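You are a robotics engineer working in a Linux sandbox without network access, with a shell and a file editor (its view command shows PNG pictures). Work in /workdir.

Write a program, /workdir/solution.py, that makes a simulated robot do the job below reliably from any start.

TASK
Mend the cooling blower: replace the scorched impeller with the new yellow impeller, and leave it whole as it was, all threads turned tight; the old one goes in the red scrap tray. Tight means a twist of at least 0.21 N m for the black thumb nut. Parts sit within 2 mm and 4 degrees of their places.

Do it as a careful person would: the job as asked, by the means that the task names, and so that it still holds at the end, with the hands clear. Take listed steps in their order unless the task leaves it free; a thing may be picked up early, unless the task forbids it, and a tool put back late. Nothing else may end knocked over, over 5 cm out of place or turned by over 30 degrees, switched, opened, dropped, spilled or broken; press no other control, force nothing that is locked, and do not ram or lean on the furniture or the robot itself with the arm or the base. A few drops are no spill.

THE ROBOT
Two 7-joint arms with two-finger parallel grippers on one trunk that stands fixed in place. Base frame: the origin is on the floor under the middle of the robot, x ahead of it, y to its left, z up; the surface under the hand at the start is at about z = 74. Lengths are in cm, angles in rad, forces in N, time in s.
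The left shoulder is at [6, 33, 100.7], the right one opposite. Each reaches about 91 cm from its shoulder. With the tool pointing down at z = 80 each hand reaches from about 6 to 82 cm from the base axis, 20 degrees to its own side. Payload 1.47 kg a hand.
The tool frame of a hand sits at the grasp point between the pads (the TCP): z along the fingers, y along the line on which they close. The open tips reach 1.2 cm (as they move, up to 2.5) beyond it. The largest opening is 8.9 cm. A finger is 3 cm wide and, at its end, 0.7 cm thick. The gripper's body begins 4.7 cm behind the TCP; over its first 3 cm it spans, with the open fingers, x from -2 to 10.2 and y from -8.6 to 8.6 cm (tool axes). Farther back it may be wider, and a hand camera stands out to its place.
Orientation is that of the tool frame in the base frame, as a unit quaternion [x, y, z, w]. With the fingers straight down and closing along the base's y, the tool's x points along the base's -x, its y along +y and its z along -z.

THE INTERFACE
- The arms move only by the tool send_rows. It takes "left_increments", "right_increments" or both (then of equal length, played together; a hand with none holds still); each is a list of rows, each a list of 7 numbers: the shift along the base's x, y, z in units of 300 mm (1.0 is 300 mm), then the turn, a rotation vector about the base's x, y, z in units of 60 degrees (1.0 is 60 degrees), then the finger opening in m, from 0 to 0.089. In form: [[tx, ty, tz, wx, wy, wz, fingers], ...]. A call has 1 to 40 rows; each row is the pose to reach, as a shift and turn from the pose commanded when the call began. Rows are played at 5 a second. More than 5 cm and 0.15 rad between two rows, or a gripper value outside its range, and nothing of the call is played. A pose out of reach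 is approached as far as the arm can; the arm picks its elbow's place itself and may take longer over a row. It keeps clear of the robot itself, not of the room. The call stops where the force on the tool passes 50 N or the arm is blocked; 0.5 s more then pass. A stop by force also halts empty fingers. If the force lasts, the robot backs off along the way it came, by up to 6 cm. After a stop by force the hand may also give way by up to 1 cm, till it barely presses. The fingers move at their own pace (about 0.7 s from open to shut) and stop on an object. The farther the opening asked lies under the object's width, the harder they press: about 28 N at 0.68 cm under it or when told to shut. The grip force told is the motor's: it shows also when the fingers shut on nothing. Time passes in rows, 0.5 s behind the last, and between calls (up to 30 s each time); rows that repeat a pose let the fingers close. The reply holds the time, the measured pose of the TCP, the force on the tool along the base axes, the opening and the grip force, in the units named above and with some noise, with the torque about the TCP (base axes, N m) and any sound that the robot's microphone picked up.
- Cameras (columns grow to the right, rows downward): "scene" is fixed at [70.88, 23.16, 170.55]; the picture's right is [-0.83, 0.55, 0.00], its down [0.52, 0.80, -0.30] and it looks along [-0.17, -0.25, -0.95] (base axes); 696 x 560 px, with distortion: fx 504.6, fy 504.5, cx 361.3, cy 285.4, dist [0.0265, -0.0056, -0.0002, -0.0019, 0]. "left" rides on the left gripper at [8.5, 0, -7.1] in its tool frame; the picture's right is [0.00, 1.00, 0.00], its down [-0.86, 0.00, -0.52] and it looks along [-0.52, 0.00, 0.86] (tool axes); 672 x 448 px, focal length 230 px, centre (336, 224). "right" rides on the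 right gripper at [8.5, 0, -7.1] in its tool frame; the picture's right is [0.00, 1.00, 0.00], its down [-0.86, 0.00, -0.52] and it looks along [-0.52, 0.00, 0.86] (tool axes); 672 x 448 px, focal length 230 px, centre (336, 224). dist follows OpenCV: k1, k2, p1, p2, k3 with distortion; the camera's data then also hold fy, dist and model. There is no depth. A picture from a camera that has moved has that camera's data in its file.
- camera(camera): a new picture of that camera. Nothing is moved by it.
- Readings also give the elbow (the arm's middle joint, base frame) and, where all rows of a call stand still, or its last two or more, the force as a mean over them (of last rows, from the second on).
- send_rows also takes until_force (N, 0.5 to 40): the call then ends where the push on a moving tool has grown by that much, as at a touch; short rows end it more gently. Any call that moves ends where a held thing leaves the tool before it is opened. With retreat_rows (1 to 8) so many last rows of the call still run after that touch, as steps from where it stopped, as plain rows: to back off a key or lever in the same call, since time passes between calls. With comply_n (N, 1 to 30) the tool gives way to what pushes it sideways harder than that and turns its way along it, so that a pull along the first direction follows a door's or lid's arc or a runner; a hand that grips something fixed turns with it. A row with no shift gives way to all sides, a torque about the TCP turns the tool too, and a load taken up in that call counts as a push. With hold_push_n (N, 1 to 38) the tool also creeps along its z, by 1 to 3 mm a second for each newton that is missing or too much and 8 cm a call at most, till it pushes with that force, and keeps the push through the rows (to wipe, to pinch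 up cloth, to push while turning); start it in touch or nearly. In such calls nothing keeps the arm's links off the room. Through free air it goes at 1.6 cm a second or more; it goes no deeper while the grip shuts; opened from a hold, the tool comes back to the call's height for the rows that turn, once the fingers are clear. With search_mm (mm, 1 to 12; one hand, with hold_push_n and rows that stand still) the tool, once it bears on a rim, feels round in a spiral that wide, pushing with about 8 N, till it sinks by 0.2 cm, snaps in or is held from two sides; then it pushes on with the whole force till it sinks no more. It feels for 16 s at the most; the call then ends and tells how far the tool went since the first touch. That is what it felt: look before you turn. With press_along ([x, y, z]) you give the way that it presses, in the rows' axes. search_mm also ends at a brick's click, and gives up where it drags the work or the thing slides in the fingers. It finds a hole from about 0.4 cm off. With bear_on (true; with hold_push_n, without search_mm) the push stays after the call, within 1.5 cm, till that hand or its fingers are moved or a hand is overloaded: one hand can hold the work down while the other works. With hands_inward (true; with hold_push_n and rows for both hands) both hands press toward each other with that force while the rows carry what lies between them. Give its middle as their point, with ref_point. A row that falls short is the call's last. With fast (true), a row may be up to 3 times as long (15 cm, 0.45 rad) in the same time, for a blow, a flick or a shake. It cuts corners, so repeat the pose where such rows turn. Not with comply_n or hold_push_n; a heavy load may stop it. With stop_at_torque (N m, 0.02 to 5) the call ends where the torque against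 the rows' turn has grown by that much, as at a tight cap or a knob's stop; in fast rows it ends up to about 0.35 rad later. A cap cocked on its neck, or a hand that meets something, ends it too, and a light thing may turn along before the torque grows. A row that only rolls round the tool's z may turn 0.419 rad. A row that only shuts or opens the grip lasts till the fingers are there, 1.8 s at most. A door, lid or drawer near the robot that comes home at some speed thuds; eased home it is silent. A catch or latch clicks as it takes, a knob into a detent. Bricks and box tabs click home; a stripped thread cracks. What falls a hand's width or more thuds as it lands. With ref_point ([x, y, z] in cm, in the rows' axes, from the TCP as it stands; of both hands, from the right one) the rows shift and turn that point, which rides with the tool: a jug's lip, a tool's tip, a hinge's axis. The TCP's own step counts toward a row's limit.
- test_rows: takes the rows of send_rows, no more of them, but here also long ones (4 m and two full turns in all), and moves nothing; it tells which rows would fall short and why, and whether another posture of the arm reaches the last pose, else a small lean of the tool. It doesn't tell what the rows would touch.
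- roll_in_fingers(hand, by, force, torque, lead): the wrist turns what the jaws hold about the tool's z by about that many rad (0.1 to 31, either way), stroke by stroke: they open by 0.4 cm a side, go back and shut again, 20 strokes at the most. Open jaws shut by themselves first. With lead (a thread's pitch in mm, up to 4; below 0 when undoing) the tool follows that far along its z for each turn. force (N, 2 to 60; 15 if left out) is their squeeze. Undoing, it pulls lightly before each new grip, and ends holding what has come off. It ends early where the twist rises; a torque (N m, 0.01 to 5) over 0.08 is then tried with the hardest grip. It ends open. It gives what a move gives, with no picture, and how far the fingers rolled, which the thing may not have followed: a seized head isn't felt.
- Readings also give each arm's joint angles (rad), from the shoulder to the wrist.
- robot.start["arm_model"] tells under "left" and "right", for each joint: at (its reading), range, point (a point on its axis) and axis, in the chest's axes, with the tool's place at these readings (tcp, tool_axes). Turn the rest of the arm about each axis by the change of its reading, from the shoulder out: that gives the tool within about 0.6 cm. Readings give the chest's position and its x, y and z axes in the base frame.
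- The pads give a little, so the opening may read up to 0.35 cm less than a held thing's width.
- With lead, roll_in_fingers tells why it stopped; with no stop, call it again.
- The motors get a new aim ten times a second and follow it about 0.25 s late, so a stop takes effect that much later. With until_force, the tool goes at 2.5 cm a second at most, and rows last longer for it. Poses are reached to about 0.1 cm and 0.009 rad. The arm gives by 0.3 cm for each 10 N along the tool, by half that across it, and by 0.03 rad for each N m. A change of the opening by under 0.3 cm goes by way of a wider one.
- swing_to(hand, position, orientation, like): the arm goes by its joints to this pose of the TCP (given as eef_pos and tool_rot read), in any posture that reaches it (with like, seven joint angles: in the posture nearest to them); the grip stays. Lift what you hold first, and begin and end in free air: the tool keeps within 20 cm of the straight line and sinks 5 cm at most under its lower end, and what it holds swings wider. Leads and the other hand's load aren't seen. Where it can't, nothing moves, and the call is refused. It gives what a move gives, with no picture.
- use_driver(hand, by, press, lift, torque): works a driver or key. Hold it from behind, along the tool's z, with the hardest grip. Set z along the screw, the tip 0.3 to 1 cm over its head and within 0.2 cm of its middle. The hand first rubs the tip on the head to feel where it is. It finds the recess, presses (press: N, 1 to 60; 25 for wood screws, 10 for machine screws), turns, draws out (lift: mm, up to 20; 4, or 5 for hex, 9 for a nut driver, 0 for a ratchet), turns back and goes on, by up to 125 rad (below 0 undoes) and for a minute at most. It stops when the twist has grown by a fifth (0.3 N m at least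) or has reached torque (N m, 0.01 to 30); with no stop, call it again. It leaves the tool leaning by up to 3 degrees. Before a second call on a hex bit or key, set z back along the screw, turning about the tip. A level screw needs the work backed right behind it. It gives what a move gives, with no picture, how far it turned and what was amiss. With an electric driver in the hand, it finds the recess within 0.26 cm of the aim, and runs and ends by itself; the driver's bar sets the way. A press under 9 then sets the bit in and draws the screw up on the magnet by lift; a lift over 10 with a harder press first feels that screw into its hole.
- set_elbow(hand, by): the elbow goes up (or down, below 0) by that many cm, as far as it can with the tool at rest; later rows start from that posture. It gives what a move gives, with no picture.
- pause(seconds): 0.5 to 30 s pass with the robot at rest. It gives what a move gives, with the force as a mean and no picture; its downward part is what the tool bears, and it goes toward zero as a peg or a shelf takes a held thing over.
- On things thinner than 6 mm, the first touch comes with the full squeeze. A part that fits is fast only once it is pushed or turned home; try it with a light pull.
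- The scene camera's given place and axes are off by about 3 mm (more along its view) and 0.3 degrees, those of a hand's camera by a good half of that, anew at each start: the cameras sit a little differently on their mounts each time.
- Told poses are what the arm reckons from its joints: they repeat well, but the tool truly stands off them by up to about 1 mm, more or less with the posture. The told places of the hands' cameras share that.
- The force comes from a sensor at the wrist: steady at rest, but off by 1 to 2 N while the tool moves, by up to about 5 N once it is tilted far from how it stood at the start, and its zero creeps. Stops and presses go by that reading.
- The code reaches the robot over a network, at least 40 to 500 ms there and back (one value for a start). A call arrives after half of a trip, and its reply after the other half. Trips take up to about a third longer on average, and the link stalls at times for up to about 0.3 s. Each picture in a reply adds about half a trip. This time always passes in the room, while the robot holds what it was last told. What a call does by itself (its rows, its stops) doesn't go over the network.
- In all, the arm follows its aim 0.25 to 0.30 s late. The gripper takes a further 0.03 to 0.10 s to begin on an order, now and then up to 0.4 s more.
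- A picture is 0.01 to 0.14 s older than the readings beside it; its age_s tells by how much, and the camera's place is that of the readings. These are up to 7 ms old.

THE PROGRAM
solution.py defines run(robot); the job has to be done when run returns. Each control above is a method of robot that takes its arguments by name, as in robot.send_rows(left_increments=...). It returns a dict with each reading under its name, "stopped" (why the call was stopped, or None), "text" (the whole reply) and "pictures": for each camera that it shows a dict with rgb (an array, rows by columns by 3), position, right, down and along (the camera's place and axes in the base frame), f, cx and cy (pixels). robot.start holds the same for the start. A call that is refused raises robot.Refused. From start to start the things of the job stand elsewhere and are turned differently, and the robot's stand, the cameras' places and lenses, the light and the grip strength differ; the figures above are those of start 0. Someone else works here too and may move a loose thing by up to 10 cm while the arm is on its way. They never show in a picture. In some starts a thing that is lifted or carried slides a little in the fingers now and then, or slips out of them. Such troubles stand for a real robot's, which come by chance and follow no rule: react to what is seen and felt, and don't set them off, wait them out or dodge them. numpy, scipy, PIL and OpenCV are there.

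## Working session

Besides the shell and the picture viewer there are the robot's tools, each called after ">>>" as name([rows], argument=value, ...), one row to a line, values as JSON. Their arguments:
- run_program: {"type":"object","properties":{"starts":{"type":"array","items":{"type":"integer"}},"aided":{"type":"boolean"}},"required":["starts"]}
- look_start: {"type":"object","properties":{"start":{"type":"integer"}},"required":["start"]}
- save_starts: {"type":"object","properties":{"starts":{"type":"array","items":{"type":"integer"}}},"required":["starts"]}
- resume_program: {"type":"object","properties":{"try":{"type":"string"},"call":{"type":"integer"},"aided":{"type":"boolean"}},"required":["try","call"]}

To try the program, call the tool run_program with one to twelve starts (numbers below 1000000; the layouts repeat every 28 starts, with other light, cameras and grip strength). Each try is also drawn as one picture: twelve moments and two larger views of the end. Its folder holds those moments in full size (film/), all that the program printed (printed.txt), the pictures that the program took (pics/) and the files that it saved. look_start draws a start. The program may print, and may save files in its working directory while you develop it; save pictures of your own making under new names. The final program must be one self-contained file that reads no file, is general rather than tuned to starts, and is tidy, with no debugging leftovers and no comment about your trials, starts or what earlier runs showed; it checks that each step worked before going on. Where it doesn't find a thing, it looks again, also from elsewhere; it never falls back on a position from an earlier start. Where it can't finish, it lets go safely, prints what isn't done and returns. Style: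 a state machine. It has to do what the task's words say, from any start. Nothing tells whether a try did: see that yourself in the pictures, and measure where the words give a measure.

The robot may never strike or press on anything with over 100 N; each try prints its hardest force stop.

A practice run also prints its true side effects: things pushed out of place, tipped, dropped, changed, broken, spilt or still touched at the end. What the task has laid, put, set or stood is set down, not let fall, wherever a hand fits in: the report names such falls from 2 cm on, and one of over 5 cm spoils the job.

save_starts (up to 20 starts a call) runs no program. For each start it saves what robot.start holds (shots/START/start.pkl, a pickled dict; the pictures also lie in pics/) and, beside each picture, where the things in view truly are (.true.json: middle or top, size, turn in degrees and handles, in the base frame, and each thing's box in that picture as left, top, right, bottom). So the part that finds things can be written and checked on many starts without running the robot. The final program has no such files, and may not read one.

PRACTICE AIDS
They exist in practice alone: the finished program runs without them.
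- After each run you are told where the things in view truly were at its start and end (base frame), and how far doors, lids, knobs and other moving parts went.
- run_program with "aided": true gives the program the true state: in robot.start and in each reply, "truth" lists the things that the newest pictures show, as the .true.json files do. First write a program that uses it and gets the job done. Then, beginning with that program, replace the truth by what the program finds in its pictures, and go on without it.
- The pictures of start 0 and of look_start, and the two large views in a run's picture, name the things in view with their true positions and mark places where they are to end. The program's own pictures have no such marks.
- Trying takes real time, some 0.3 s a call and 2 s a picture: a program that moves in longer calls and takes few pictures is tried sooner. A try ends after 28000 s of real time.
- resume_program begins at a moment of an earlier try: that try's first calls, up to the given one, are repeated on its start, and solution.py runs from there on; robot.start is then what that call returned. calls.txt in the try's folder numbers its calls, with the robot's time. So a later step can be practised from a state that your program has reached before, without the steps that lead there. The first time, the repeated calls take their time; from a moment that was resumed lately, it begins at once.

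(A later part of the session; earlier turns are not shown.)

```bash
cd /workdir; cat dev/p1_head.py dev/p2_vision.py
```

```text
"""Replace the scorched impeller of a cooling blower with the new yellow one.

Lengths are in cm and headings in degrees, in the robot's base frame.
"""
from dataclasses import dataclass, replace
from enum import Enum, auto
from functools import cache
from itertools import product
from typing import Callable

import cv2
import numpy as np
from scipy import ndimage
from scipy.optimize import least_squares
from scipy.spatial.transform import Rotation

UP = np.array([0.0, 0.0, 1.0])
BENCH_ABOUT = 74.0
LEAFLET_TOP, LEAFLET_SLOPE = 27.0, 2.1

# The blower: heights over the bench, places in its own axes (x along its studs).
STUD_OFFSET = 6.8
IMPELLER_SEAT = 5.0
COVER_SEAT = 7.4
COVER_NUT_SEAT = 7.8
SHAFT_NUT_SEAT = 8.2
OPEN_TOP = 9.7
HOUSING_BORE = 4.7
PLATE_HALF, PLATE_TOP = (8.8, 6.5), 0.8
DUCT_MIDDLE, DUCT_HALF = (-3.0, -6.9), (2.2, 1.8)
COVER_THICKNESS = 0.4
NUT_HEIGHT = 1.5
TRAY_SIZE, TRAY_RIM, TRAY_FLOOR = (11.0, 14.0), 3.6, 0.4

# The threads: heights over a nut's seat.
PITCH = 0.125
THREAD_TOP = 0.85
STUD_TOP = 1.2


def unit(heading):
    """The level unit vector(s) of a heading."""
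    angle = np.radians(heading)
    return np.stack([np.cos(angle), np.sin(angle), np.zeros_like(angle)], -1)


def heading_of(vector):
    return float(np.degrees(np.arctan2(vector[1], vector[0])))


def wrap(angle):
    return (angle + 180.0) % 360.0 - 180.0


def turned(points, heading):
    """Points (x, y) or (x, y, z) turned about the vertical, as (x, y, z)."""
    points = np.asarray(points, float)
    level = points[..., :1] * unit(heading) + points[..., 1:2] * unit(heading + 90.0)
    return level + points[..., 2:] * UP if points.shape[-1] == 3 else level


def circle(radius, count=12):
    return radius * unit(np.linspace(0.0, 360.0, count, endpoint=False))


def at_height(point, z):
    return np.array([point[0], point[1], z], float)


def apart(a, b):
    """The level distance between points."""
    return np.linalg.norm(np.asarray(a)[..., :2] - np.asarray(b)[..., :2], axis=-1)


# ------------------------------------------------------------------ pictures

class Grid:
    """A square of cells on a level plane; rows run along y, columns along x."""

    def __init__(self, middle, half, step):
        self.middle, self.step, self.n = np.array(middle, float), step, int(round(half / step))
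        x, y = np.meshgrid(*[np.arange(-self.n, self.n + 1) * step] * 2)
        self.points = self.middle + np.stack([x, y, np.zeros_like(x)], -1)

    def cells(self, points):
        """Column and row of each point."""
        cells = np.round((np.asarray(points)[..., :2] - self.middle[:2]) / self.step) + self.n
        return np.clip(cells, 0, 2 * self.n).astype(np.int32)

    def read(self, values, points):
        cells = self.cells(points)
        return values[cells[..., 1], cells[..., 0]]

    def inside(self, outline):
        mask = np.zeros(self.points.shape[:2], np.uint8)
        return cv2.fillConvexPoly(mask, cv2.convexHull(self.cells(outline)), 1).astype(bool)


class View:
    """A picture and its camera; mount is a correction (shift, turn) in the camera's axes."""

    def __init__(self, picture, mount=(0.0,) * 6):
        axes = np.array([picture["right"], picture["down"], picture["along"]], float)
        self.picture = picture
        self.position = np.asarray(picture["position"], float) + np.asarray(mount[:3]) @ axes
        self.axes = Rotation.from_rotvec(mount[3:]).as_matrix() @ axes

    def project(self, points):
        local = (np.asarray(points) - self.position) @ self.axes.T
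        depth = np.maximum(local[..., 2], 0.1)
        x, y = local[..., 0] / depth, local[..., 1] / depth
        lens = self.picture
        if lens.get("dist") is not None:
            k1, k2, p1, p2, k3 = lens["dist"]
            x, y = np.clip(x, -1.2, 1.2), np.clip(y, -1.2, 1.2)
            r2 = x * x + y * y
            gain = 1 + k1 * r2 + k2 * r2 ** 2 + k3 * r2 ** 3
            x, y = (x * gain + 2 * p1 * x * y + p2 * (r2 + 2 * x * x),
                    y * gain + 2 * p2 * x * y + p1 * (r2 + 2 * y * y))
        return np.stack([lens["f"] * x + lens["cx"], lens.get("fy", lens["f"]) * y + lens["cy"]], -1)

    def colours(self, points):
        """The colours seen at an array (rows by columns) of points; black outside the picture."""
        pixels = self.project(points).astype(np.float32)
        image = np.asarray(self.picture["rgb"], np.float32)
        return np.maximum(cv2.remap(image, pixels[..., 0], pixels[..., 1], cv2.INTER_CUBIC), 0)

    def slide(self, point, z):
        """The point at height z on the line of sight through a point."""
        ray = point - self.position
        return self.position + ray * (z - self.position[2]) / ray[2]

    def pixel_size(self, point):
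        return float(np.linalg.norm(point - self.position)) / self.picture["f"]


def is_green(rgb):
    r, g, b = np.moveaxis(rgb, -1, 0)
    return (2 * g - r - b > 0.045 * (r + g + b + 30)) & (g > r) & (g > 0.98 * b)


def is_yellow(rgb, depth=0.25):
    r, g, b = np.moveaxis(rgb, -1, 0)
    return (g - b > depth * (g + 25)) & (r > 0.95 * g) & (g > 0.62 * r)


def is_yellowish(rgb):
    """Yellow, also where glare has washed it out."""
    return is_yellow(rgb) | (is_yellow(rgb, 0.12) & (brightness(rgb) > 110))


def is_red(rgb):
    r, g, b = np.moveaxis(rgb, -1, 0)
    return (r - np.maximum(g, b) > 0.22 * (r + 25)) & (g - b < 0.4 * (r - g))


def is_black(rgb):
    return (brightness(rgb) < 70) & (np.ptp(rgb, axis=-1) < 8 + 0.25 * brightness(rgb)) & ~is_green(rgb)


def is_scorched(rgb):
    r, g, b = np.moveaxis(rgb, -1, 0)
    return (r > g) & (g > 0.5 * r) & (r < 130) & ~is_yellow(rgb)


def brightness(rgb):
    return rgb.mean(-1)


def whiteness(rgb):
    return rgb.min(-1)


def blueness(rgb):
    r, g, b = np.moveaxis(rgb, -1, 0)
    return (b - r) / (b + r + 1e-6) * (b > 1.08 * g)


def brassiness(rgb):
    return np.maximum(rgb @ np.array([0.6, 0.4, -0.5], np.float32), 0)


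@dataclass(frozen=True)
class Mark:
    """A round edge on top of a part, with radii where it is light and where it is dark."""
    radius: float
    light: float
    dark: float
    shade: Callable
    contrast: float
    hidden: int = 1     # of twelve directions, so many may lack the contrast


BRASS_RING = Mark(0.63, 0.5, 0.98, brassiness, 0.22)
NEW_BORE = Mark(0.39, 0.62, 0.2, brassiness, 0.08, hidden=3)
OLD_BORE = Mark(0.39, 0.62, 0.2, brightness, 0.05, hidden=3)
INLET = Mark(2.35, 2.55, 2.17, whiteness, 0.08, hidden=5)


def spot_marks(view, mark, near, within):
    """Likely middles of a mark on the plane through near, as (contrast, point), best first."""
    step = 0.04 if within < 4 else 0.1
    grid = Grid(near, within + max(mark.light, mark.dark), step)
    shade = np.log(cv2.GaussianBlur(mark.shade(view.colours(grid.points)), (0, 0), 0.05 / step) + 12)

    def around(offset):
        return np.roll(shade, tuple(-np.round(offset[1::-1] / step).astype(int)), (0, 1))

    steps = np.sort([around(mark.light * way) - around(mark.dark * way)
                     for way in unit(np.arange(15.0, 360.0, 30.0))], 0)
    score = steps[:7].mean(0)
    peaks = (score == ndimage.maximum_filter(score, int(1.5 / step))) & (steps[mark.hidden] > mark.contrast)
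    peaks &= apart(grid.points, near) <= within
    return sorted(zip(score[peaks].tolist(), grid.points[peaks]), key=lambda peak: -peak[0])[:40]


def find_edges(view, shade, points, ways, span):
    """How far from each point along its way the picture darkens most, and how sharply."""
    offsets = np.linspace(-span, span, 61)
    step = offsets[1] - offsets[0]
    profile = shade(view.colours(points[:, None] + offsets[:, None] * ways[:, None]))
    blur = 0.6 * view.pixel_size(points[0]) / step
    fall = -ndimage.gaussian_filter1d(profile, blur, axis=1, order=1, mode="nearest")
    sharpest = fall.max(1)
    close = np.abs(np.arange(len(offsets)) - fall.argmax(1)[:, None]) <= 2.5 * blur
    weight = np.maximum(fall - 0.6 * sharpest[:, None], 0) * close + 1e-9
    return weight @ offsets / weight.sum(1), np.maximum(sharpest, 0)


def robust_fit(terms, values, strength, tolerance):
    """A linear fit that ignores strays; also gives the share of values that agree with it."""
    trust = np.minimum(strength / (np.percentile(strength, 70) + 1e-9), 1.0)
    weight = trust
    for scale in np.geomspace(5 * tolerance, tolerance, 8):
        answer = np.linalg.lstsq(terms * weight[:, None], values * weight, rcond=None)[0]
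        miss = values - terms @ answer
        weight = trust / (1 + (miss / scale) ** 2)
    return answer, float(np.mean((np.abs(miss) < 1.5 * tolerance) & (trust > 0.15)))


def fit_mark(view, mark, point):
    """The exact middle of a mark that lies about at a point, or None."""
    ways = unit(np.arange(0.0, 360.0, 5.0))
    sign = np.sign(mark.dark - mark.light)
    pixel = view.pixel_size(point)
    for _ in range(3):
        found, strength = find_edges(view, mark.shade, point + mark.radius * ways, sign * ways, 0.13 + pixel)
        (dx, dy, wider), share = robust_fit(ways + UP, sign * found, strength, 0.4 * pixel)
        point = point + [dx, dy, 0.0]
    return point if share > 0.5 and abs(wider) < 0.05 + 0.5 * pixel else None


def find_mark(view, mark, near, within):
    for _, point in spot_marks(view, mark, near, within)[:3]:
        point = fit_mark(view, mark, point)
        if point is not None:
            return point
    return None


def cross_sights(sightings):
    """The point nearest to the lines of sight of (view, point) pairs, and its widest miss."""
    across, origins = [], []
    for view, point in sightings:
        ray = (point - view.position) / np.linalg.norm(point - view.position)
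        across.append(np.eye(3) - np.outer(ray, ray))
        origins.append(across[-1] @ view.position)
    point = np.linalg.lstsq(np.vstack(across), np.hstack(origins), rcond=None)[0]
    return point, max(np.linalg.norm(a @ point - o) for a, o in zip(across, origins))


def range_marks(view, other, mark, near, within, rises):
    """The middles of marks that two views agree on, at any of some heights over near."""
    for level in near[2] + rises:
        for _, point in spot_marks(view, mark, view.slide(near, level), within)[:8]:
            point = fit_mark(view, mark, point)
            match = None if point is None else find_mark(other, mark, point, 0.6)
            if match is not None:
                middle, miss = cross_sights([(view, point), (other, match)])
                if miss < 0.1 and abs(middle[2] - level) < 1.0:
                    yield middle


def cover_outline():
    """Evenly spaced points round the cover, anticlockwise, in the blower's axes."""
    circle = unit(np.arange(0.0, 360.0, 5.0))[:, :2]
    corners = np.vstack([5.2 * circle, 1.2 * circle + [STUD_OFFSET, 0], 1.2 * circle - [STUD_OFFSET, 0],
                         [[-5.1, -5.2]]])
    hull = cv2.convexHull(corners.astype(np.float32))[:, 0]
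    hull = np.vstack([hull, hull[:1]])
    run = np.r_[0, np.cumsum(np.linalg.norm(np.diff(hull, axis=0), axis=1))]
    marks = np.linspace(0, run[-1], 140, endpoint=False)
    return np.stack([np.interp(marks, run, hull[:, 0]), np.interp(marks, run, hull[:, 1])], -1)


COVER_OUTLINE = cover_outline()


def blobs(grid, mask, least, most, fill=True):
    """The points of each patch of a mask whose area lies between two bounds, largest first."""
    mask = ndimage.binary_closing(mask, iterations=2)
    labels, _ = ndimage.label(ndimage.binary_opening(ndimage.binary_fill_holes(mask) if fill else mask, iterations=2))
    areas = np.bincount(labels.ravel()) * grid.step ** 2
    return [grid.points[labels == k] for k in np.argsort(-areas) if k and least < areas[k] < most]


def find_blower(view, near, within):
    """The middle between the two cover nuts of the closed blower and its heading, or None."""
    rings = spot_marks(view, BRASS_RING, near, within)
    on_cover = [[-4.2, 0], [4.2, 0], [0, 4.3], [0, -4.3], [-3.5, -3.8], [3, 2.6], [-3, 2.6], [3, -2.6]]
    on_duct = np.array(DUCT_MIDDLE) + [[0, 0], [1, 1], [1, -1], [-1, 1], [-1, -1]]
    best, found = 0.0, None
    for contrast_a, a in rings:
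        for contrast_b, b in rings:
            if abs(apart(a, b) - 2 * STUD_OFFSET) > 0.9:
                continue
            middle, heading = (a + b) / 2, heading_of(b - a)
            plate = middle - NUT_HEIGHT * UP
            cover = np.median(view.colours(plate + turned([on_cover], heading))[0], 0) + 1
            duct = np.median(blueness(view.colours(plate + turned([on_duct], heading)) / cover))
            nuts = view.colours(np.array([a, b])[:, None] + unit(np.arange(0.0, 360.0, 45.0)))
            score = contrast_a + contrast_b + duct
            if score > best and duct > 0.07 and whiteness(cover) > 1.5 * np.median(brightness(nuts)):
                best, found = score, (middle, heading)
    return found


def find_tray(view, near, within):
    """The corners of the tray's rim, or None."""
    grid = Grid(near, within + 10, 0.2)
    for points in blobs(grid, is_red(view.colours(grid.points)), 70, 280):
        box = cv2.minAreaRect(points[:, :2].astype(np.float32))
        spare = np.sort(box[1]) - TRAY_SIZE
        if spare.min() > -1.0 and spare.max() < 3.0:
            return np.c_[cv2.boxPoints(box), np.full(4, near[2])]
    return None


def tray_has_moved(view, tray):
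    """Whether there is mat inside the rim that the tray had, or red outside it."""
    grid = Grid(tray.mean(0), 13.0, 0.2)
    rgb, inside = view.colours(grid.points), grid.inside(tray)
    changed = is_green(rgb) & ndimage.binary_erosion(inside, iterations=3)
    changed |= is_red(rgb) & ~ndimage.binary_dilation(inside, iterations=6)
    return bool(blobs(grid, changed, 6, np.inf))


def tray_is_filled(view, tray):
    """Whether something of an impeller's size lies in the tray."""
    grid = Grid(tray.mean(0), 10.0, 0.2)
    inside = ndimage.binary_erosion(grid.inside(tray), iterations=3)
    return bool(blobs(grid, inside & is_scorched(view.colours(grid.points)), 12, 70))


def find_yellow(view, near, within):
    """The middles of round yellow patches of an impeller's size."""
    grid = Grid(near, within + 5, 0.2)
    rgb, found = view.colours(grid.points), []
    for points in blobs(grid, is_yellow(rgb), 12, 65) + blobs(grid, is_yellowish(rgb), 24, 65):
        middle, radius = cv2.minEnclosingCircle(points[:, :2].astype(np.float32))
        if 2.8 < radius < 5.2:
            found.append(at_height(middle, near[2]))
    return found


def find_discs(view, radius, tint, near, within):
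    """Discs that may lie any way up, as (middle, heading of the axis if on edge, else None)."""
    grid = Grid(near, within + radius, 0.1)
    rgb = cv2.blur(view.colours(grid.points), (3, 3))
    for mask in (tint(rgb), ~is_green(rgb)):
        for points in blobs(grid, mask, radius ** 2, 4.8 * radius ** 2, fill=False):
            middle, sides, angle = cv2.minAreaRect(points[:, :2].astype(np.float32))
            if 1.7 < max(sides) / radius < 2.5:
                axis = angle + 90.0 * (sides[0] > sides[1])
                yield at_height(middle, near[2]), axis if min(sides) < 0.78 * max(sides) else None


def find_cover(view, near, within):
    """The middle and heading of a cover whose plate lies at near's height, or None."""
    grid, stencil = Grid(near, within + 10, 0.25), Grid((0, 0, 0), 9.5, 0.25)
    rgb = view.colours(grid.points)
    mat = is_green(rgb)
    if not mat.any():
        return None
    pale = (whiteness(rgb) > 1.2 * np.median(brightness(rgb)[mat])) & ~mat & ~is_red(rgb) & ~is_yellow(rgb)
    best, found = 0.6, None
    for heading in np.arange(-180.0, 180.0, 4.0):
        shape = stencil.inside(turned(COVER_OUTLINE, heading))
        plate = shape & (apart(stencil.points, (0, 0)) > 3.6)
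        border = ndimage.binary_dilation(shape, iterations=4) & ~shape
        pattern = (plate / plate.sum() - border / border.sum()).astype(np.float32)
        score = cv2.filter2D(pale.astype(np.float32), -1, pattern, borderType=cv2.BORDER_CONSTANT)
        if score.max() > best:
            best, found = score.max(), (grid.points[np.unravel_index(score.argmax(), score.shape)], heading)
    return found and fit_cover(view, *found)


def fit_cover(view, middle, heading):
    """The cover's middle and heading, refined on the edge of its plate, or None."""
    for span in (0.7, 0.4, 0.3):
        rim = turned(COVER_OUTLINE, heading)
        ways = np.cross(np.roll(rim, -1, 0) - np.roll(rim, 1, 0), UP)
        ways /= np.linalg.norm(ways, axis=1, keepdims=True)
        found, strength = find_edges(view, whiteness, middle + rim, ways, span)
        terms = np.c_[ways[:, :2], np.cross(rim, ways)[:, 2], np.sum(rim * ways, 1)]
        (dx, dy, turn, _), share = robust_fit(terms, found, strength, 0.6 * view.pixel_size(middle))
        middle, heading = middle + [dx, dy, 0.0], heading + np.degrees(turn)
    return (middle, heading) if share > 0.5 else None
```

```bash
cd /workdir; cat dev/p3_arm.py dev/p4_bench.py
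```

```text
# ------------------------------------------------------------------ arms

class Trouble(Exception):
    """A step did not work."""


class Slipped(Trouble):
    """What the hand held has left it."""


class Blocked(Trouble):
    """The arm has met something."""


@dataclass(frozen=True)
class Pose:
    """The TCP, the heading of the hand's camera side and the lean of the fingers that way."""
    place: np.ndarray
    heading: float
    lean: float = 0.0

    @property
    def axes(self):
        ahead, lean = unit(self.heading), np.radians(self.lean)
        return np.stack([np.cos(lean) * ahead + np.sin(lean) * UP, unit(self.heading - 90.0),
                         np.sin(lean) * ahead - np.cos(lean) * UP], 1)

    def raised(self, by):
        return replace(self, place=self.place + by * UP)

    def at_least(self, z):
        return self.raised(max(z - self.place[2], 0.0))


def tip_length(opening):
    """How far the finger tips reach beyond the TCP."""
    return float(np.interp(opening, [0.0, 1.5, 2.8, 4.0, 6.0, 7.5, 8.9], [2.44, 2.52, 2.5, 2.42, 2.11, 1.73, 1.22]))


@cache
def hand_points(opening):
    """Points on the outside of the hand and on its camera's line of sight to the pads, in tool axes."""
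    half, tip = opening / 2, tip_length(opening)
    points = [(x, side * (half + out), z) for x in (-1.5, 0, 1.5) for side in (-1, 1)
              for out, z in ((0, tip), (0.7, tip), (1.2, tip - 2), (2.2, tip - 4.5), (4.2, -4.7), (6.0 - 0.4 * half, -4.7))]
    points += [(x, y, -4.7) for x in np.arange(-2, 11, 1.5) for y in np.linspace(-1, 1, 7) * (5.3 if x < 3 else 3)]
    points += [(x, y, -7.7) for x in (-6.5, -4) for y in (-2.2, 0, 2.2)]
    points += [(*(6.0 * way[:2]), z) for way in unit(np.arange(0.0, 360.0, 30.0)) for z in (-12, -16, -20, -25)]
    points += [(x, 0.0, 1.0 - x) for x in np.arange(1.0, 5.5, 0.5)]
    return np.array(points)


class Arm:
    OPEN = 8.9
    CAMERA = np.array([8.5, 0.0, -7.1])
    MAX_ROLL = 130.0

    def __init__(self, robot, side, rest, rest_heading):
        self.robot, self.side, self.reply = robot, side, robot.start
        model = robot.start["arm_model"][side]
        joints = np.array(model["point"])
        self.shoulder = robot.start["chest position"] + joints[0] @ np.array(robot.start["chest axes"])
        self.upper_arm, self.forearm = np.linalg.norm(joints[3] - joints[0]), np.linalg.norm(joints[4] - joints[3])
        self.crook = np.arccos((joints[4] - joints[3]) @ model["axis"][4] / self.forearm)
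        wrist_to_tcp = model["tcp"] - joints[4]
        self.wrist_back = wrist_to_tcp @ model["tool_axes"][2]
        self.wrist_aside = np.sqrt(wrist_to_tcp @ wrist_to_tcp - self.wrist_back ** 2)
        self.reach = self.upper_arm + self.forearm + self.wrist_aside
        self.rest = Pose(self.shoulder + rest, rest_heading)
        self.mount = np.zeros(6)
        self.opening = self.OPEN
        self.held_width = None

    def reading(self, name):
        return np.array(self.reply[f"{self.side}_{name}"], float)

    @property
    def place(self):
        return self.reading("eef_pos")

    @property
    def axes(self):
        return Rotation.from_quat(self.reading("tool_rot")).as_matrix()

    @property
    def pose(self):
        axes = self.axes
        heading = self.unwrap(heading_of(axes[:, 1]) + 90.0, self.place)
        return Pose(self.place, heading, float(np.degrees(np.arctan2(axes[2, 0], -axes[2, 2]))))

    def bearing(self, place):
        """The heading from the shoulder to a place: there the wrist is mid-range."""
        return heading_of(place - self.shoulder)

    def unwrap(self, heading, place):
        return self.bearing(place) + wrap(heading - self.bearing(place))

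    def elbow_height(self, pose):
        """How high the raised elbow is in a pose; minus infinity if the arm cannot take the pose so."""
        along = pose.axes[:, 2]
        wrist = pose.place - self.wrist_back * along - self.shoulder
        aside = wrist - (wrist @ along) * along
        wrist -= self.wrist_aside * aside / np.linalg.norm(aside)
        stretch, swerve = np.linalg.norm(wrist), pose.heading - self.bearing(pose.place)
        if not 20.0 < stretch < self.upper_arm + self.forearm - 1.0 or abs(swerve) > self.MAX_ROLL:
            return -np.inf
        slope = np.arccos((self.forearm ** 2 + stretch ** 2 - self.upper_arm ** 2) / (2 * self.forearm * stretch))
        slope -= np.arcsin(wrist[2] / stretch)
        forward, sideways, _ = pose.lean * unit(swerve)
        bend = 90.0 - forward - np.degrees(slope + self.crook)
        if abs(sideways) >= max(0.8 * bend, 4.0):
            return -np.inf
        return self.shoulder[2] + wrist[2] + self.forearm * np.sin(slope)

    def reaches(self, pose):
        return self.elbow_height(pose) > -np.inf

    def look(self):
        return View(self.robot.camera(camera=self.side)["pictures"][self.side], self.mount)

    def row(self, shift=(0, 0, 0), turn=(0, 0, 0)):
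        return [*(np.asarray(shift) / 30.0).tolist(), *(np.degrees(turn) / 60.0).tolist(),
                min(self.opening / 100.0, 0.089)]

    def play(self, rows, **options):
        """Play rows; True if a stop that was asked for ended them."""
        options = {name: value for name, value in options.items() if value is not None}
        self.reply = self.robot.send_rows(**{f"{self.side}_increments": rows}, **options)
        stopped = self.reply["stopped"]
        if self.held_width and ("left the tool" in (stopped or "") or self.reading("grip_width") < self.held_width / 3):
            self.held_width = None
            raise Slipped("it slipped out of the fingers")
        if stopped and "blocked" in stopped:
            raise Blocked(stopped)
        if stopped and "asked" not in stopped and "search_mm" not in options:
            raise Trouble(stopped)
        return bool(stopped)

    def grip(self, opening):
        self.opening = opening
        self.play([self.row()])
        return float(self.reading("grip_width"))

    def release(self, opening):
        self.held_width = None
        self.grip(opening)

    def move(self, goal, pace=3.0):
        """Go straight to a pose through free air."""
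        self.raise_elbow()
        start = self.pose
        swing = np.hypot(goal.heading - start.heading, goal.lean - start.lean)
        count = int(max(np.linalg.norm(goal.place - start.place) / pace, swing / 7.0)) + 1
        path = [Pose(start.place + share * (goal.place - start.place),
                     start.heading + share * (goal.heading - start.heading),
                     start.lean + share * (goal.lean - start.lean)) for share in np.arange(1, count + 1) / count]
        for first in range(0, count, 24):
            place, axes = self.place, self.axes
            self.play([self.row(pose.place - place, Rotation.from_matrix(pose.axes @ axes.T).as_rotvec())
                       for pose in path[first:first + 24]])
        if np.linalg.norm(self.place - goal.place) > 0.8:
            raise Trouble(f"the {self.side} hand fell short of its aim")

    def shift(self, by, pace=1.0, guard=None):
        """Shift the hand without turning it; True if it met a force of guard newtons first."""
        count = min(int(np.linalg.norm(by) / pace) + 1, 40)
        return self.play([self.row(np.asarray(by) * (k + 1) / count) for k in range(count)], until_force=guard)

    def align(self, target, offset, tolerance=0.03):
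        """Nudge a point that rides with the tool onto a target."""
        for _ in range(5):
            miss = target - self.place - self.axes @ offset
            if np.linalg.norm(miss[:2]) < tolerance and abs(miss[2]) < 0.15:
                break
            self.shift(0.8 * miss)

    def turn_rows(self, angle, rise, per_row):
        count = int(abs(angle) / per_row) + 1
        return [self.row(share * rise * UP, share * np.radians(angle) * UP) for share in np.arange(1, count + 1) / count]

    def raise_elbow(self, tolerance=6.0):
        """Bring the elbow back up if it has swung so far to one side, or less far where it is low."""
        elbow = self.reading("elbow") - self.shoulder
        if abs(elbow @ unit(self.bearing(self.place) + 90.0)) > np.clip(elbow[2] - 7.0, 1.5, tolerance):
            self.robot.set_elbow(hand=self.side, by=15)
            self.play([self.row()] * 2)


# ------------------------------------------------------------------ parts and bench

@dataclass(frozen=True)
class Kind:
    """A part's shape and how it is held; heights are over its foot."""
    mark: Mark
    radius: float
    height: float
    width: float        # between the pads
    opening: float      # of the fingers as they come and go
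    tips: float         # height of the finger tips
    entry: float        # height over its seat at which it meets its stud
    engaged: float      # and below which it is on that stud
    sag: float          # room under it while it is carried, in case it slides in the fingers
    tint: Callable = None

    @property
    def upset(self):
        """The same part when it has fallen over, to be taken by its rim."""
        return replace(self, width=2 * self.radius, opening=2 * self.radius + 1.6, tips=0.15, sag=self.radius + 1.0)


NUT = Kind(BRASS_RING, 1.4, NUT_HEIGHT, 2.8, 4.0, 0.25, STUD_TOP, THREAD_TOP + 0.13, 1.2, is_black)
COVER = Kind(INLET, 8.0, 3.0, 5.6, 7.2, 0.8, STUD_TOP + COVER_THICKNESS, 0.15, 3.6)
NEW_IMPELLER = Kind(NEW_BORE, 3.4, 3.2, 1.8, 3.4, 2.17, STUD_TOP + 3.2, 0.15, 1.6, is_yellowish)
OLD_IMPELLER = replace(NEW_IMPELLER, mark=OLD_BORE, tint=is_scorched)


class Lie(Enum):
    ON_MAT = auto()         # upright
    ASTRAY = auto()         # about upright, on something else
    UPSIDE_DOWN = auto()
    ON_EDGE = auto()


@dataclass(eq=False)
class Part:
    name: str
    kind: Kind
    seat: np.ndarray = None     # middle of its foot when it is fitted
    foot: np.ndarray = None     # middle of its foot while it lies loose
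    heading: float = 0.0
    fitted: bool = True
    lie: Lie = Lie.ON_MAT

    def outline(self, foot, heading):
        if self.kind is COVER:
            return foot + turned(COVER_OUTLINE[::4], heading)
        return foot + circle(self.kind.radius)

    @property
    def top(self):
        """The middle of its top, or None while it is carried or not yet found."""
        foot = self.seat if self.fitted else self.foot
        return None if foot is None else foot + self.kind.height * UP

    def tops(self):
        """The outlines of its upper faces."""
        if self.kind is not COVER:
            return [self.outline(self.top, self.heading)]
        return [self.outline(self.top - (COVER.height - COVER_THICKNESS) * UP, self.heading),
                self.top + circle(COVER.width / 2)]


@dataclass(frozen=True)
class Hold:
    """How an arm has a part: its foot in tool axes and its heading less the hand's."""
    arm: Arm
    kind: Kind
    lean: float
    offset: np.ndarray
    twist: float = -90.0
    seen: np.ndarray = None     # its mark, in the axes of the hand's camera
    exact: bool = True          # False for a hold by the very edge of the pads, to get a part out of a corner

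    @classmethod
    def of(cls, arm, kind, lean):
        """A leaning hand takes the part nearer to the low corner of its pads."""
        axes = Pose(UP, 0.0, lean).axes
        inward = np.clip(0.2 / np.tan(np.radians(max(lean, 1.0))), 0.3, 1.5)
        return cls(arm, kind, lean, [-1.5, 0.0, tip_length(kind.width)] + np.array([inward, 0.0, -kind.tips]) @ axes)

    @classmethod
    def rolling(cls, arm, kind, lean, on_edge):
        """An upset part is taken by its middle with the very tips, so that they stay off the mat as it rolls."""
        ahead, height = (-0.7, 0.82 * kind.radius) if on_edge else (0.4, 0.35 * kind.height)
        return cls(arm, kind, lean, [ahead, 0.0, tip_length(kind.width)] - height * UP @ Pose(UP, 0.0, lean).axes)

    def rolled(self, from_edge):
        """The same hold once the hand has leant over as far as it can."""
        lean, middles = 59.0, (0.5 * self.kind.height, self.kind.radius)
        before, after = middles[::-1] if from_edge else middles
        middle = self.offset + before * UP @ Pose(UP, 0.0, self.lean).axes
        return replace(self, lean=lean, offset=middle - after * UP @ Pose(UP, 0.0, lean).axes)

    def pose(self, foot, heading):
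        pose = Pose(foot, self.arm.unwrap(heading, foot), self.lean)
        return replace(pose, place=foot - pose.axes @ self.offset)

    @property
    def foot(self):
        return self.arm.place + self.arm.axes @ self.offset


def rectangle(middle, half):
    return np.array(middle) + np.array(half) * [[1, 1], [-1, 1], [-1, -1], [1, -1]]


class Bench:
    """Where the green mat is bare and how high things stand on it."""

    def __init__(self, views, blower, heading):
        self.grid = grid = Grid(blower, 48.0, 0.4)
        self.bare = self.bare_mat(views)
        self.top = grid.inside(np.vstack(blobs(grid, self.bare, 40, np.inf)))
        self.from_edge = grid.step * ndimage.distance_transform_edt(self.top)
        self.leaflet, self.fixed = self.find_leaflet(), np.zeros(self.bare.shape)
        shapes = [(rectangle((0, 0), PLATE_HALF), PLATE_TOP), (rectangle(DUCT_MIDDLE, DUCT_HALF), COVER_NUT_SEAT),
                  (COVER_OUTLINE, COVER_SEAT), (circle(HOUSING_BORE, 24), IMPELLER_SEAT)]
        shapes += [(circle(0.3) + [x, 0, 0], SHAFT_NUT_SEAT + STUD_TOP) for x in (-STUD_OFFSET, 0, STUD_OFFSET)]
        for outline, height in shapes:
            self.fixed[grid.inside(blower + turned(outline, heading))] = height
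        self.known = self.heights = self.room = self.from_tall = None

    def bare_mat(self, views):
        fine = Grid(self.grid.middle, 48.0, self.grid.step / 2)
        seen = [is_green(cv2.blur(view.colours(fine.points), (3, 3))[::2, ::2]) for view in views]
        return ndimage.binary_closing(np.any([ndimage.binary_opening(mask, iterations=2) for mask in seen], 0))

    def find_leaflet(self):
        """The heights of a ramp behind the longest straight edge that faces the blower."""
        grid, offsets = self.grid, self.grid.points - self.grid.middle
        core = grid.step * ndimage.distance_transform_edt(~self.bare) > 4.5
        bulky = ~self.bare & (grid.step * ndimage.distance_transform_edt(~core) < 6.5)
        away = np.linalg.norm(offsets, axis=-1) + 1e-9
        facing = grid.read(self.bare, grid.points - 0.6 * offsets / away[..., None])
        foot = offsets[bulky & facing & (away < 33.0) & (self.from_edge > 2.0)]
        normals = circle(1.0, 360)
        votes = np.array([np.histogram(foot @ normal, 80, (0.0, 32.0))[0] for normal in normals])
        way, distance = np.unravel_index(ndimage.uniform_filter1d(votes * 1.0, 2).argmax(), votes.shape)
        behind = offsets @ normals[way] - 0.4 * distance + 0.2
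        standing = grid.read(bulky, grid.points - (behind[..., None] - 1.2) * normals[way])
        return np.clip(LEAFLET_SLOPE * behind, 0.0, LEAFLET_TOP) * ndimage.binary_dilation(standing, iterations=2)

    def footprint(self, outline):
        return ndimage.binary_dilation(self.grid.inside(outline), iterations=2)

    def furnish(self, tray, tops, leaving=None):
        """Enter the tray and the outlines of the parts' tops; what is leaving is no obstacle.

        Whatever else hides the mat is taken to rise from its edges as steeply as the leaflet.
        """
        grid = self.grid
        heights = self.fixed.copy()
        if tray is not None:
            inside = grid.inside(tray)
            heights[inside] = TRAY_RIM
            heights[ndimage.binary_erosion(inside, iterations=2)] = TRAY_FLOOR
        for outline in tops:
            heights = np.maximum(heights, (outline[0, 2] - grid.middle[2]) * grid.inside(outline))
        bare = self.bare if leaving is None else self.bare | self.footprint(leaving)
        self.known, heights = np.where(self.leaflet > 0, np.inf, heights), np.maximum(heights, self.leaflet)
        unknown = self.top & ~bare & (heights == 0)
        rise = LEAFLET_SLOPE * grid.step * (ndimage.distance_transform_edt(unknown) - 1)
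        heights = np.maximum(heights, np.clip(rise, 0, LEAFLET_TOP))
        self.heights = np.dstack([heights, ndimage.maximum_filter(heights, 3)])
        self.room = grid.step * ndimage.distance_transform_edt(bare & (heights == 0))
        self.from_tall = grid.step * ndimage.distance_transform_edt(heights < TRAY_RIM + 1.0)

    def crowding(self, pose, opening, margin):
        """How much the hand's points lack, all told, of being a margin above what stands under or by them."""
        points = pose.place + hand_points(opening) @ pose.axes.T
        under = self.grid.read(self.heights, points)
        lack = np.clip(self.grid.middle[2] + under + margin - points[:, 2:], 0.0, 2.0) * (under > 0)
        return float(lack.sum(0) @ [1.0, 0.3])
```

```bash
cd /workdir; sed -n 1,400p dev/p5_job.py
```

```text
# ------------------------------------------------------------------ the job

class State(Enum):
    FIND_BLOWER = auto()
    MEASURE_BLOWER = auto()
    NEXT_PART = auto()
    UNSCREW = auto()
    LIFT_OFF = auto()
    SET_ASIDE = auto()
    SCRAP = auto()
    LOCATE = auto()
    TURN_OVER = auto()
    PICK_UP = auto()
    FIT = auto()
    CHECK_SEAT = auto()
    START_THREAD = auto()
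    RUN_DOWN = auto()
    TIGHTEN = auto()
    INSPECT = auto()
    DONE = auto()
    GIVE_UP = auto()


class Job:
    TWISTS = (0.22, 0.28, 0.35)     # N m; the first is tight, the others add a margin
    STROKE = 210.0          # of an upright hand on a nut
    LEANING_STROKE = 90.0
    LEANS = (0.0, 6.0, 9.0, 12.0, 15.0, 18.0, 22.0, 26.0, 30.0, 34.0, 38.0, 42.0, 46.0, 50.0, 55.0, 60.0)
    SWERVES = np.array(sorted(np.arange(-128.0, 129.0, 16.0), key=abs))
    CLOSE_LOOK = 24.0       # the camera's height over the bench
    NEAREST_LOOK = 52.0     # from a shoulder; any nearer, and the elbow swings out behind it
    NEAREST_GRIP = 38.0
    MAX_TROUBLES = 14       # for one step

    def __init__(self, robot):
        self.robot = robot
        self.right = Arm(robot, "right", rest=[43.0, 14.0, 9.0], rest_heading=-30.0)
        self.left = Arm(robot, "left", rest=[34.0, 10.0, 9.0], rest_heading=60.0)
        self.near_nut, self.far_nut = Part("near cover nut", NUT), Part("far cover nut", NUT)
        self.cover, self.shaft_nut = Part("cover", COVER), Part("shaft nut", NUT)
        self.old = Part("scorched impeller", OLD_IMPELLER)
        self.new = Part("yellow impeller", NEW_IMPELLER, fitted=False)
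        outside_in = [self.near_nut, self.far_nut, self.cover, self.shaft_nut]
        self.parts = outside_in + [self.old, self.new]
        self.steps = [("remove", part) for part in outside_in + [self.old]]
        self.steps += [("fit", part) for part in [self.new] + outside_in[::-1]]
        self.action = self.part = self.hold = None
        self.blower = self.heading = self.bench = self.tray = None
        self.troubles, self.tried = 0, []

    def run(self):
        """Each state is a method of its name that gives the next state."""
        retry_from = {State.RUN_DOWN: State.START_THREAD, State.TIGHTEN: State.START_THREAD,
                      State.TURN_OVER: State.LOCATE, State.PICK_UP: State.LOCATE}
        state = State.FIND_BLOWER
        while state not in (State.DONE, State.GIVE_UP):
            if state in (State.SET_ASIDE, State.SCRAP, State.FIT) and not self.hold:
                state = State.LIFT_OFF if self.part.fitted else State.LOCATE
            elif state is State.LOCATE and self.hold:
                state = State.SET_ASIDE
            try:
                state = getattr(self, state.name.lower())()
            except (Trouble, self.robot.Refused) as trouble:
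                state = self.recover(retry_from.get(state, state), trouble)
        self.finish(state)

    def recover(self, state, trouble):
        """Note a trouble; gives the state to go on with."""
        print(f"  {state.name}: {trouble}")
        self.troubles += 3 if isinstance(trouble, Blocked) else 1
        if isinstance(trouble, Slipped):
            self.part.heading = self.hold.arm.pose.heading + self.hold.twist
            self.part.foot, self.hold = at_height(self.hold.foot, self.blower[2]), None
            state = State.LOCATE
        return state if self.troubles < self.MAX_TROUBLES else State.GIVE_UP

    def finish(self, state):
        """Put down what is held, clear the hands and tell how far the job got."""
        for step in (self.set_aside, self.let_go, self.clear_hands):
            try:
                if self.hold or step == self.clear_hands:
                    step()
            except (Trouble, self.robot.Refused) as trouble:
                self.recover(state, trouble)
        if state is State.DONE:
            print("The blower is mended.")
        else:
            left = ([(self.action, self.part)] if self.part else []) + self.steps
            print("Not done:", ", ".join(f"{action} the {part.name}" for action, part in left) or "the last check")

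    def let_go(self):
        arm = self.hold.arm
        while self.hold.foot[2] > self.blower[2] and not arm.shift(-2.0 * UP, pace=0.2, guard=4.0):
            pass
        arm.release(self.part.kind.opening)
        self.hold = None

    # -------------------------------------------------------------- getting about

    def safe_height(self, hold=None):
        """The TCP's height at which the fingers and their load pass over the blower."""
        hang = hold.kind.sag - (Pose(UP, 0.0, hold.lean).axes @ hold.offset)[2] if hold else 3.8
        bench = BENCH_ABOUT if self.blower is None else self.blower[2]
        return max([bench + OPEN_TOP] + [part.top[2] for part in self.parts if part.top is not None]) + hang

    def clear_hands(self):
        self.withdraw(self.left)
        self.withdraw(self.right)

    def withdraw(self, arm):
        if np.linalg.norm(arm.place - arm.rest.place) > 2.0 or abs(arm.pose.heading - arm.rest.heading) > 10.0:
            self.rise(arm)
            stretch = apart(arm.rest.place, arm.shoulder) * unit(arm.bearing(arm.place))
            arm.move(Pose(at_height(arm.shoulder + stretch, arm.rest.place[2]), arm.pose.heading))
            arm.move(arm.rest)

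    def rise(self, arm):
        below = self.safe_height(self.hold) - arm.place[2]
        if below > 0.3:
            if not self.hold and arm.opening < arm.reading("grip_width") - 0.15:
                arm.release(arm.reading("grip_width") + 1.2)
            arm.shift(below * UP, pace=1.5)

    def travel(self, arm, goal):
        """Up, across and down to a pose, with the other arm out of the way."""
        self.withdraw(self.left if arm is self.right else self.right)
        self.rise(arm)
        above = goal.at_least(self.safe_height(self.hold))
        arm.move(above)
        arm.raise_elbow()
        if above.place[2] > goal.place[2] and arm.shift(goal.place - arm.place, pace=0.5, guard=8.0):
            raise Trouble("the hand met something on its way down")

    def look_down(self, place, height, arm=None):
        """A view from a height straight over a place, or from as near there as an arm gets."""
        arm = arm or self.nearer_arm(place)
        heading = arm.bearing(place)
        for short in np.arange(min(apart(place, arm.shoulder) - self.NEAREST_LOOK, 0.0), 60.0, 2.0):
            for lean in (12.0, 18.0, 24.0, 30.0):
                pose = Pose(at_height(place, self.blower[2] + height) - short * unit(heading), heading, lean)
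                pose = replace(pose, place=pose.place - pose.axes @ Arm.CAMERA).at_least(self.safe_height(self.hold))
                while self.bench and self.bench.crowding(pose, Arm.OPEN, 1.0):
                    pose = pose.raised(1.0)
                if arm.reaches(pose):
                    if not self.hold:
                        arm.opening = Arm.OPEN if arm.place[2] > self.safe_height() - 0.5 else arm.opening
                    self.travel(arm, pose)
                    return arm.look()
        raise Trouble("no hand gets a view of that place")

    def nearer_arm(self, place):
        right, left = apart(place, self.right.shoulder), apart(place, self.left.shoulder)
        return self.right if right < max(left + 2.0, 78.0) else self.left

    def survey(self):
        """Look over the whole bench and note the bare mat, the tray and the new impeller."""
        views = [self.look_down(self.blower + turned(offset, self.heading), 42.0, self.right)
                 for offset in ((8.0, 2.0), (-14.0, 8.0))]
        views.append(View(self.robot.camera(camera="scene")["pictures"]["scene"]))
        self.bench = self.bench or Bench(views, self.blower, self.heading)
        self.bench.bare = self.bench.bare_mat(views)
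        trays = [find_tray(views[k], self.blower + TRAY_RIM * UP, 35.0) for k in (1, 0, 2)]
        self.tray = next((tray for tray in trays if tray is not None), self.tray)
        if not self.new.fitted:
            places = self.yellow_places(views, self.blower, 40.0)
            self.new.foot = places[0] if places else self.new.foot
        self.furnish()
        return views

    def yellow_places(self, views, near, within):
        """Where yellow impellers stand on the mat; the leaflet's drawings have no mat round them."""
        places = []
        for view in views:
            for middle in find_yellow(view, at_height(near, self.blower[2] + 1.2), within):
                foot = at_height(middle, self.blower[2])
                around = view.colours(foot + circle(5.5, 36)[None])
                if is_green(around).mean() > 0.3 and self.bench.grid.read(self.bench.top, foot):
                    places.append(foot)
        return places

    def others(self, part):
        return [other for other in self.parts if other is not part and other.top is not None]

    def furnish(self, part=None, planned=()):
        """Bring the bench's obstacles up to date for handling a part."""
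        tops = [outline for other in self.others(part) + list(planned) for outline in other.tops()]
        leaving = part.outline(part.foot, part.heading) if part and part.foot is not None else None
        self.bench.furnish(self.tray, tops, leaving)

    # -------------------------------------------------------------- planning

    def stroke(self, hold):
        return self.LEANING_STROKE if hold.lean else self.STROKE

    def seat_heading(self, part, hold, end=0):
        """The hand's heading at a part's seat; for a nut, at one end (-1 or 1) of a stroke."""
        if part.kind is COVER:
            return self.heading - hold.twist
        return self.right.bearing(part.seat) + (end * self.stroke(hold) / 2 if part.kind is NUT else 0.0)

    def gets_to(self, hold, pose):
        """Whether an arm can bring its hand down to a pose while the other one rests."""
        other = self.left if hold.arm is self.right else self.right
        return (hold.arm.reaches(pose) and hold.arm.reaches(pose.at_least(self.safe_height(hold)))
                and apart(pose.place, other.rest.place) > 22.0)

    def can_fit(self, part, hold):
        return hold.arm is self.right and hold.exact and all(
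            self.gets_to(hold, hold.pose(part.seat, self.seat_heading(part, hold, end))) for end in (-1, 1))

    def fitting_hold(self, part):
        """The most upright hold with which the right hand works on a part at its seat."""
        for hold in (Hold.of(self.right, part.kind, lean) for lean in self.LEANS):
            if self.can_fit(part, hold):
                return hold
        raise Trouble(f"the {part.name} is out of reach")

    def clear_pose(self, hold, foot, headings, margin):
        """The first pose for a part at a place that keeps the hand clear of other things, or None."""
        for pose in (hold.pose(foot, heading) for heading in headings):
            if self.gets_to(hold, pose) and not self.bench.crowding(pose, hold.kind.opening, margin):
                return pose
        return None

    def grips(self, hold, foot, heading):
        """The (hold, pose) pairs, one for each heading of the hand, that reach a part standing at a place."""
        headings = [heading + 90.0, heading - 90.0] if hold.kind is COVER else []
        for pose in (hold.pose(foot, way) for way in headings + list(hold.arm.bearing(foot) + self.SWERVES)):
            if self.gets_to(hold, pose):
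                yield replace(hold, twist=heading - pose.heading), pose

    def choose_grip(self, part, kind):
        """The hold and pose for taking a loose part: if possible, a hold that will do for fitting it."""
        def cost(grip):
            hold, pose = grip
            awkward = max(self.blower[2] + LEAFLET_TOP + 8.0 - hold.arm.elbow_height(pose),
                          self.NEAREST_GRIP + hold.lean / 2 - apart(pose.place, hold.arm.shoulder), 0.0)
            failed = [apart(pose.place, old.place) < 3.0 and abs(pose.heading - old.heading) < 15.0 for old in self.tried]
            return (hold.lean + 25.0 * (not self.can_fit(part, hold)) + 10.0 * awkward * (hold.arm is self.right)
                    + 30.0 * self.bench.crowding(pose, kind.opening, 0.3) + 150.0 * sum(failed)
                    + abs(wrap(4 * hold.twist)) * (part.lie is Lie.ON_EDGE) / 2)

        self.furnish(part)
        holds = [Hold.of(arm, kind, lean) for arm in (self.right, self.left) for lean in self.LEANS]
        holds += [replace(hold, offset=hold.offset - [0.9, 0.0, 0.0], exact=False) for hold in holds if not hold.lean]
        grips = [grip for hold in holds for grip in self.grips(hold, part.foot, part.heading)]
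        if not grips:
            raise Trouble(f"no hand gets at the {part.name}")
        return min(grips, key=cost)

    def spots(self, part, lean):
        """Bare places (foot, heading) for a part, the handy and roomy ones first."""
        bench, kind, read = self.bench, part.kind, self.bench.grid.read
        feet = bench.grid.points[::2, ::2][bench.room[::2, ::2] > min(kind.radius, 5.0)]
        feet = feet[apart(feet, self.right.shoulder) < self.right.reach + lean / 2]
        too_near = np.maximum(self.NEAREST_GRIP + lean / 2 - apart(feet, self.right.shoulder), 0)
        way = (apart(feet, part.seat) + 8.0 * too_near + np.maximum(12.0 - read(bench.from_edge, feet), 0)
               + 3.0 * np.maximum(10.0 - read(bench.from_tall, feet), 0))
        least, ample = (1.2, 3.2) if kind is NUT else (0.7, 2.0)
        options = []
        for turn in np.arange(-180.0, 180.0, 15.0) if kind is COVER else [0.0]:
            room = read(bench.room, part.outline(feet[:, None], self.heading + turn)).min(1)
            cost = way + 10.0 * np.maximum(ample - room, 0) + abs(turn) / 10.0
            options += [(cost[k], k, self.heading + turn) for k in np.flatnonzero(room > least)]
        return [(feet[k], heading) for _, k, heading in sorted(options)]

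    def choose_spot(self, part, hold):
        """A place (foot, heading, pose) to stand a part on, from which it can be fitted."""
        planned = []
        if part.kind is NUT and self.action == "remove" and self.cover.fitted:
            foot, heading, _ = self.choose_spot(self.cover, self.fitting_hold(self.cover))
            planned = [replace(self.cover, fitted=False, foot=foot, heading=heading)]
        self.furnish(part, planned)
        kind, now = part.kind, hold.arm.pose.heading
        later = Hold.of(self.right, kind, max(self.fitting_hold(part).lean, 15.0 * (part is self.new)))
        for margin, (foot, heading) in product((1.0, 0.3), self.spots(part, later.lean)):
            headings = sorted(hold.arm.bearing(foot) + self.SWERVES, key=lambda way: abs(way - now))
            pose = self.clear_pose(hold, foot, [heading - hold.twist] if kind is COVER else headings, margin)
            grips = self.grips(later, foot + 0.6 * unit(self.right.bearing(foot)), heading)
            if pose and any(self.can_fit(part, grip) and not self.bench.crowding(at, kind.opening, margin)
                            for grip, at in grips):
                return foot, heading, pose
        raise Trouble(f"there is no room for the {part.name}")

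    # -------------------------------------------------------------- finding the blower

    def find_blower(self):
        """Find the blower roughly, then look at it from close by."""
        ahead = at_height(self.right.shoulder / 2 + self.left.shoulder / 2 + 55.0 * unit(0.0), BENCH_ABOUT)
        tops = (COVER_NUT_SEAT + NUT_HEIGHT) * UP
        self.right.raise_elbow(tolerance=2.0)
        self.clear_hands()
        self.blower = ahead
        found = find_blower(View(self.robot.camera(camera="scene")["pictures"]["scene"]), ahead + tops, 35.0)
        guess = found[0] if found else ahead + tops
        found = find_blower(self.look_down(guess + 8.0 * unit(70.0 * self.troubles), 40.0, self.right), guess, 25.0)
        if not found:
            raise Trouble("the blower is not in view")
        self.blower, self.heading = found[0] - tops, found[1]
        return State.MEASURE_BLOWER

    def measure_blower(self):
        """Place the studs exactly, and true the hand's camera on them."""
        arm, top = self.right, (COVER_NUT_SEAT + NUT_HEIGHT) * UP
        rings = sorted((self.blower + top + end * STUD_OFFSET * unit(self.heading) for end in (-1, 1)),
                       key=lambda ring: apart(ring, arm.shoulder))
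        sightings = []
        for k, swerve, height in ((0, -100.0, 9.0), (0, -10.0, 5.0), (0, 100.0, 5.0), (None, 65.0, 9.0)):
            place = (self.blower + top if k is None else rings[k]) + height * UP
            self.travel(arm, Pose(place, arm.bearing(place) + swerve * (1.0 - 0.12 * (self.troubles % 4))))
            view = arm.look()
            for index, ring in enumerate(rings):
                point = find_mark(view, BRASS_RING, ring, 2.0)
                if point is not None:
                    sightings.append((index, view.picture, view.project(point)))
        if min(sum(index == k for index, _, _ in sightings) for k in (0, 1)) < 2 or len(sightings) < 6:
            raise Trouble("the cover nuts are not seen clearly")

        def misses(guess):
            pixels = [View(picture, guess[6:]).project(guess[3 * index:3 * index + 3]) - pixel
                      for index, picture, pixel in sightings]
            return np.r_[np.ravel(pixels) / 0.3, guess[6:9] / 0.2, guess[9:] / 0.004, (guess[2] - guess[5]) / 0.02]

        fit = least_squares(misses, np.r_[rings[0], rings[1], arm.mount], loss="soft_l1", x_scale="jac")
        near, far, arm.mount = fit.x[:3], fit.x[3:6], fit.x[6:]
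        if abs(apart(near, far) - 2 * STUD_OFFSET) > 0.15:
            raise Trouble("the cover nuts are not as far apart as the studs")

        arm.opening = 1.5
        self.travel(arm, Pose(near + (tip_length(1.5) + 0.8) * UP, arm.bearing(near)))
        if not arm.shift(-1.6 * UP, pace=0.08, guard=3.0):
            raise Trouble("the cover nut is not felt where it was seen")
        error = arm.place[2] - tip_length(1.5) - near[2]
        arm.shift(0.8 * UP)
        arm.mount[:3] += error * View(sightings[0][1]).axes @ UP
        self.blower = at_height((near + far) / 2, near[2] + error) - top
        self.heading += wrap(2 * (heading_of(far - near) - self.heading)) / 2
        for part, place, height in ((self.near_nut, near, COVER_NUT_SEAT), (self.far_nut, far, COVER_NUT_SEAT),
                                    (self.cover, self.blower, COVER_SEAT), (self.shaft_nut, self.blower, SHAFT_NUT_SEAT),
                                    (self.old, self.blower, IMPELLER_SEAT), (self.new, self.blower, IMPELLER_SEAT)):
            part.seat, part.heading = at_height(place, self.blower[2] + height), self.heading
        dbg("measure", near, far, arm.mount, error, self.blower, self.heading, fit.fun)
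        return State.NEXT_PART

    def next_part(self):
        self.troubles, self.tried = 0, []
        if not self.steps:
            self.action = self.part = None
            return State.INSPECT
        self.action, self.part = self.steps.pop(0)
        print(f"{self.action} the {self.part.name}")
        if self.action == "fit":
            return State.LOCATE
        return State.UNSCREW if self.part.kind is NUT else State.LIFT_OFF

    # -------------------------------------------------------------- taking hold and letting go

    def height_on_stud(self, part):
        """How high over its seat the right hand's camera sees a part on its stud, or None."""
        view, top = self.right.look(), part.seat + part.kind.height * UP
        for rise in (0.0, 0.5, 1.0):
            mark = find_mark(view, part.kind.mark, top + rise * UP, 0.6)
            if mark is not None:
                ray = mark - view.position
                point = view.position + ray * ((top - view.position)[:2] @ ray[:2]) / (ray[:2] @ ray[:2])
                dbg("on stud", part.name, point - top)
                return point[2] - top[2] if apart(point, top) < 0.2 else None
        return None

    def close_on(self, part, hold, foot):
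        """From just over a part, bring the fingers down round it and shut them."""
        arm = hold.arm
        arm.align(at_height(foot, hold.foot[2]), hold.offset, 0.05)
        if arm.shift((foot[2] - hold.foot[2]) * UP, pace=0.3, guard=4.0) and hold.foot[2] > foot[2] + 0.3:
            arm.shift(UP)
            raise Trouble(f"the fingers met something over the {part.name}")
        if abs(arm.grip(0.0) - part.kind.width) > 0.35:
            arm.release(part.kind.opening)
            raise Trouble(f"the fingers missed the {part.name}")

    def grip_on_stud(self, part, end=0):
        """Take hold of a part that is on its stud; None if it is not there."""
        arm, hold = self.right, self.fitting_hold(part)
        arm.release(part.kind.opening)
        self.travel(arm, hold.pose(part.seat + 2.8 * UP, self.seat_heading(part, hold, end)))
        rise = self.height_on_stud(part)
        if rise is None and self.troubles:
            part.fitted, part.foot = False, at_height(part.seat, self.blower[2])
            return None
        self.close_on(part, hold, part.seat + (rise if rise and rise > 0.15 else 0.0) * UP)
        return hold

    def take(self, hold):
        """Lift the gripped part off whatever it stands on."""
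        part, arm = self.part, hold.arm
        width, height = arm.grip(0.0), hold.foot[2]
        lift = max(part.seat[2] + part.kind.entry - height, 0.0) + 0.5 if apart(hold.foot, part.seat) < 1.0 else 1.0
        if arm.shift(lift * UP, pace=0.3, guard=15.0):
            arm.shift((height - hold.foot[2]) * UP, pace=0.2, guard=5.0)
```

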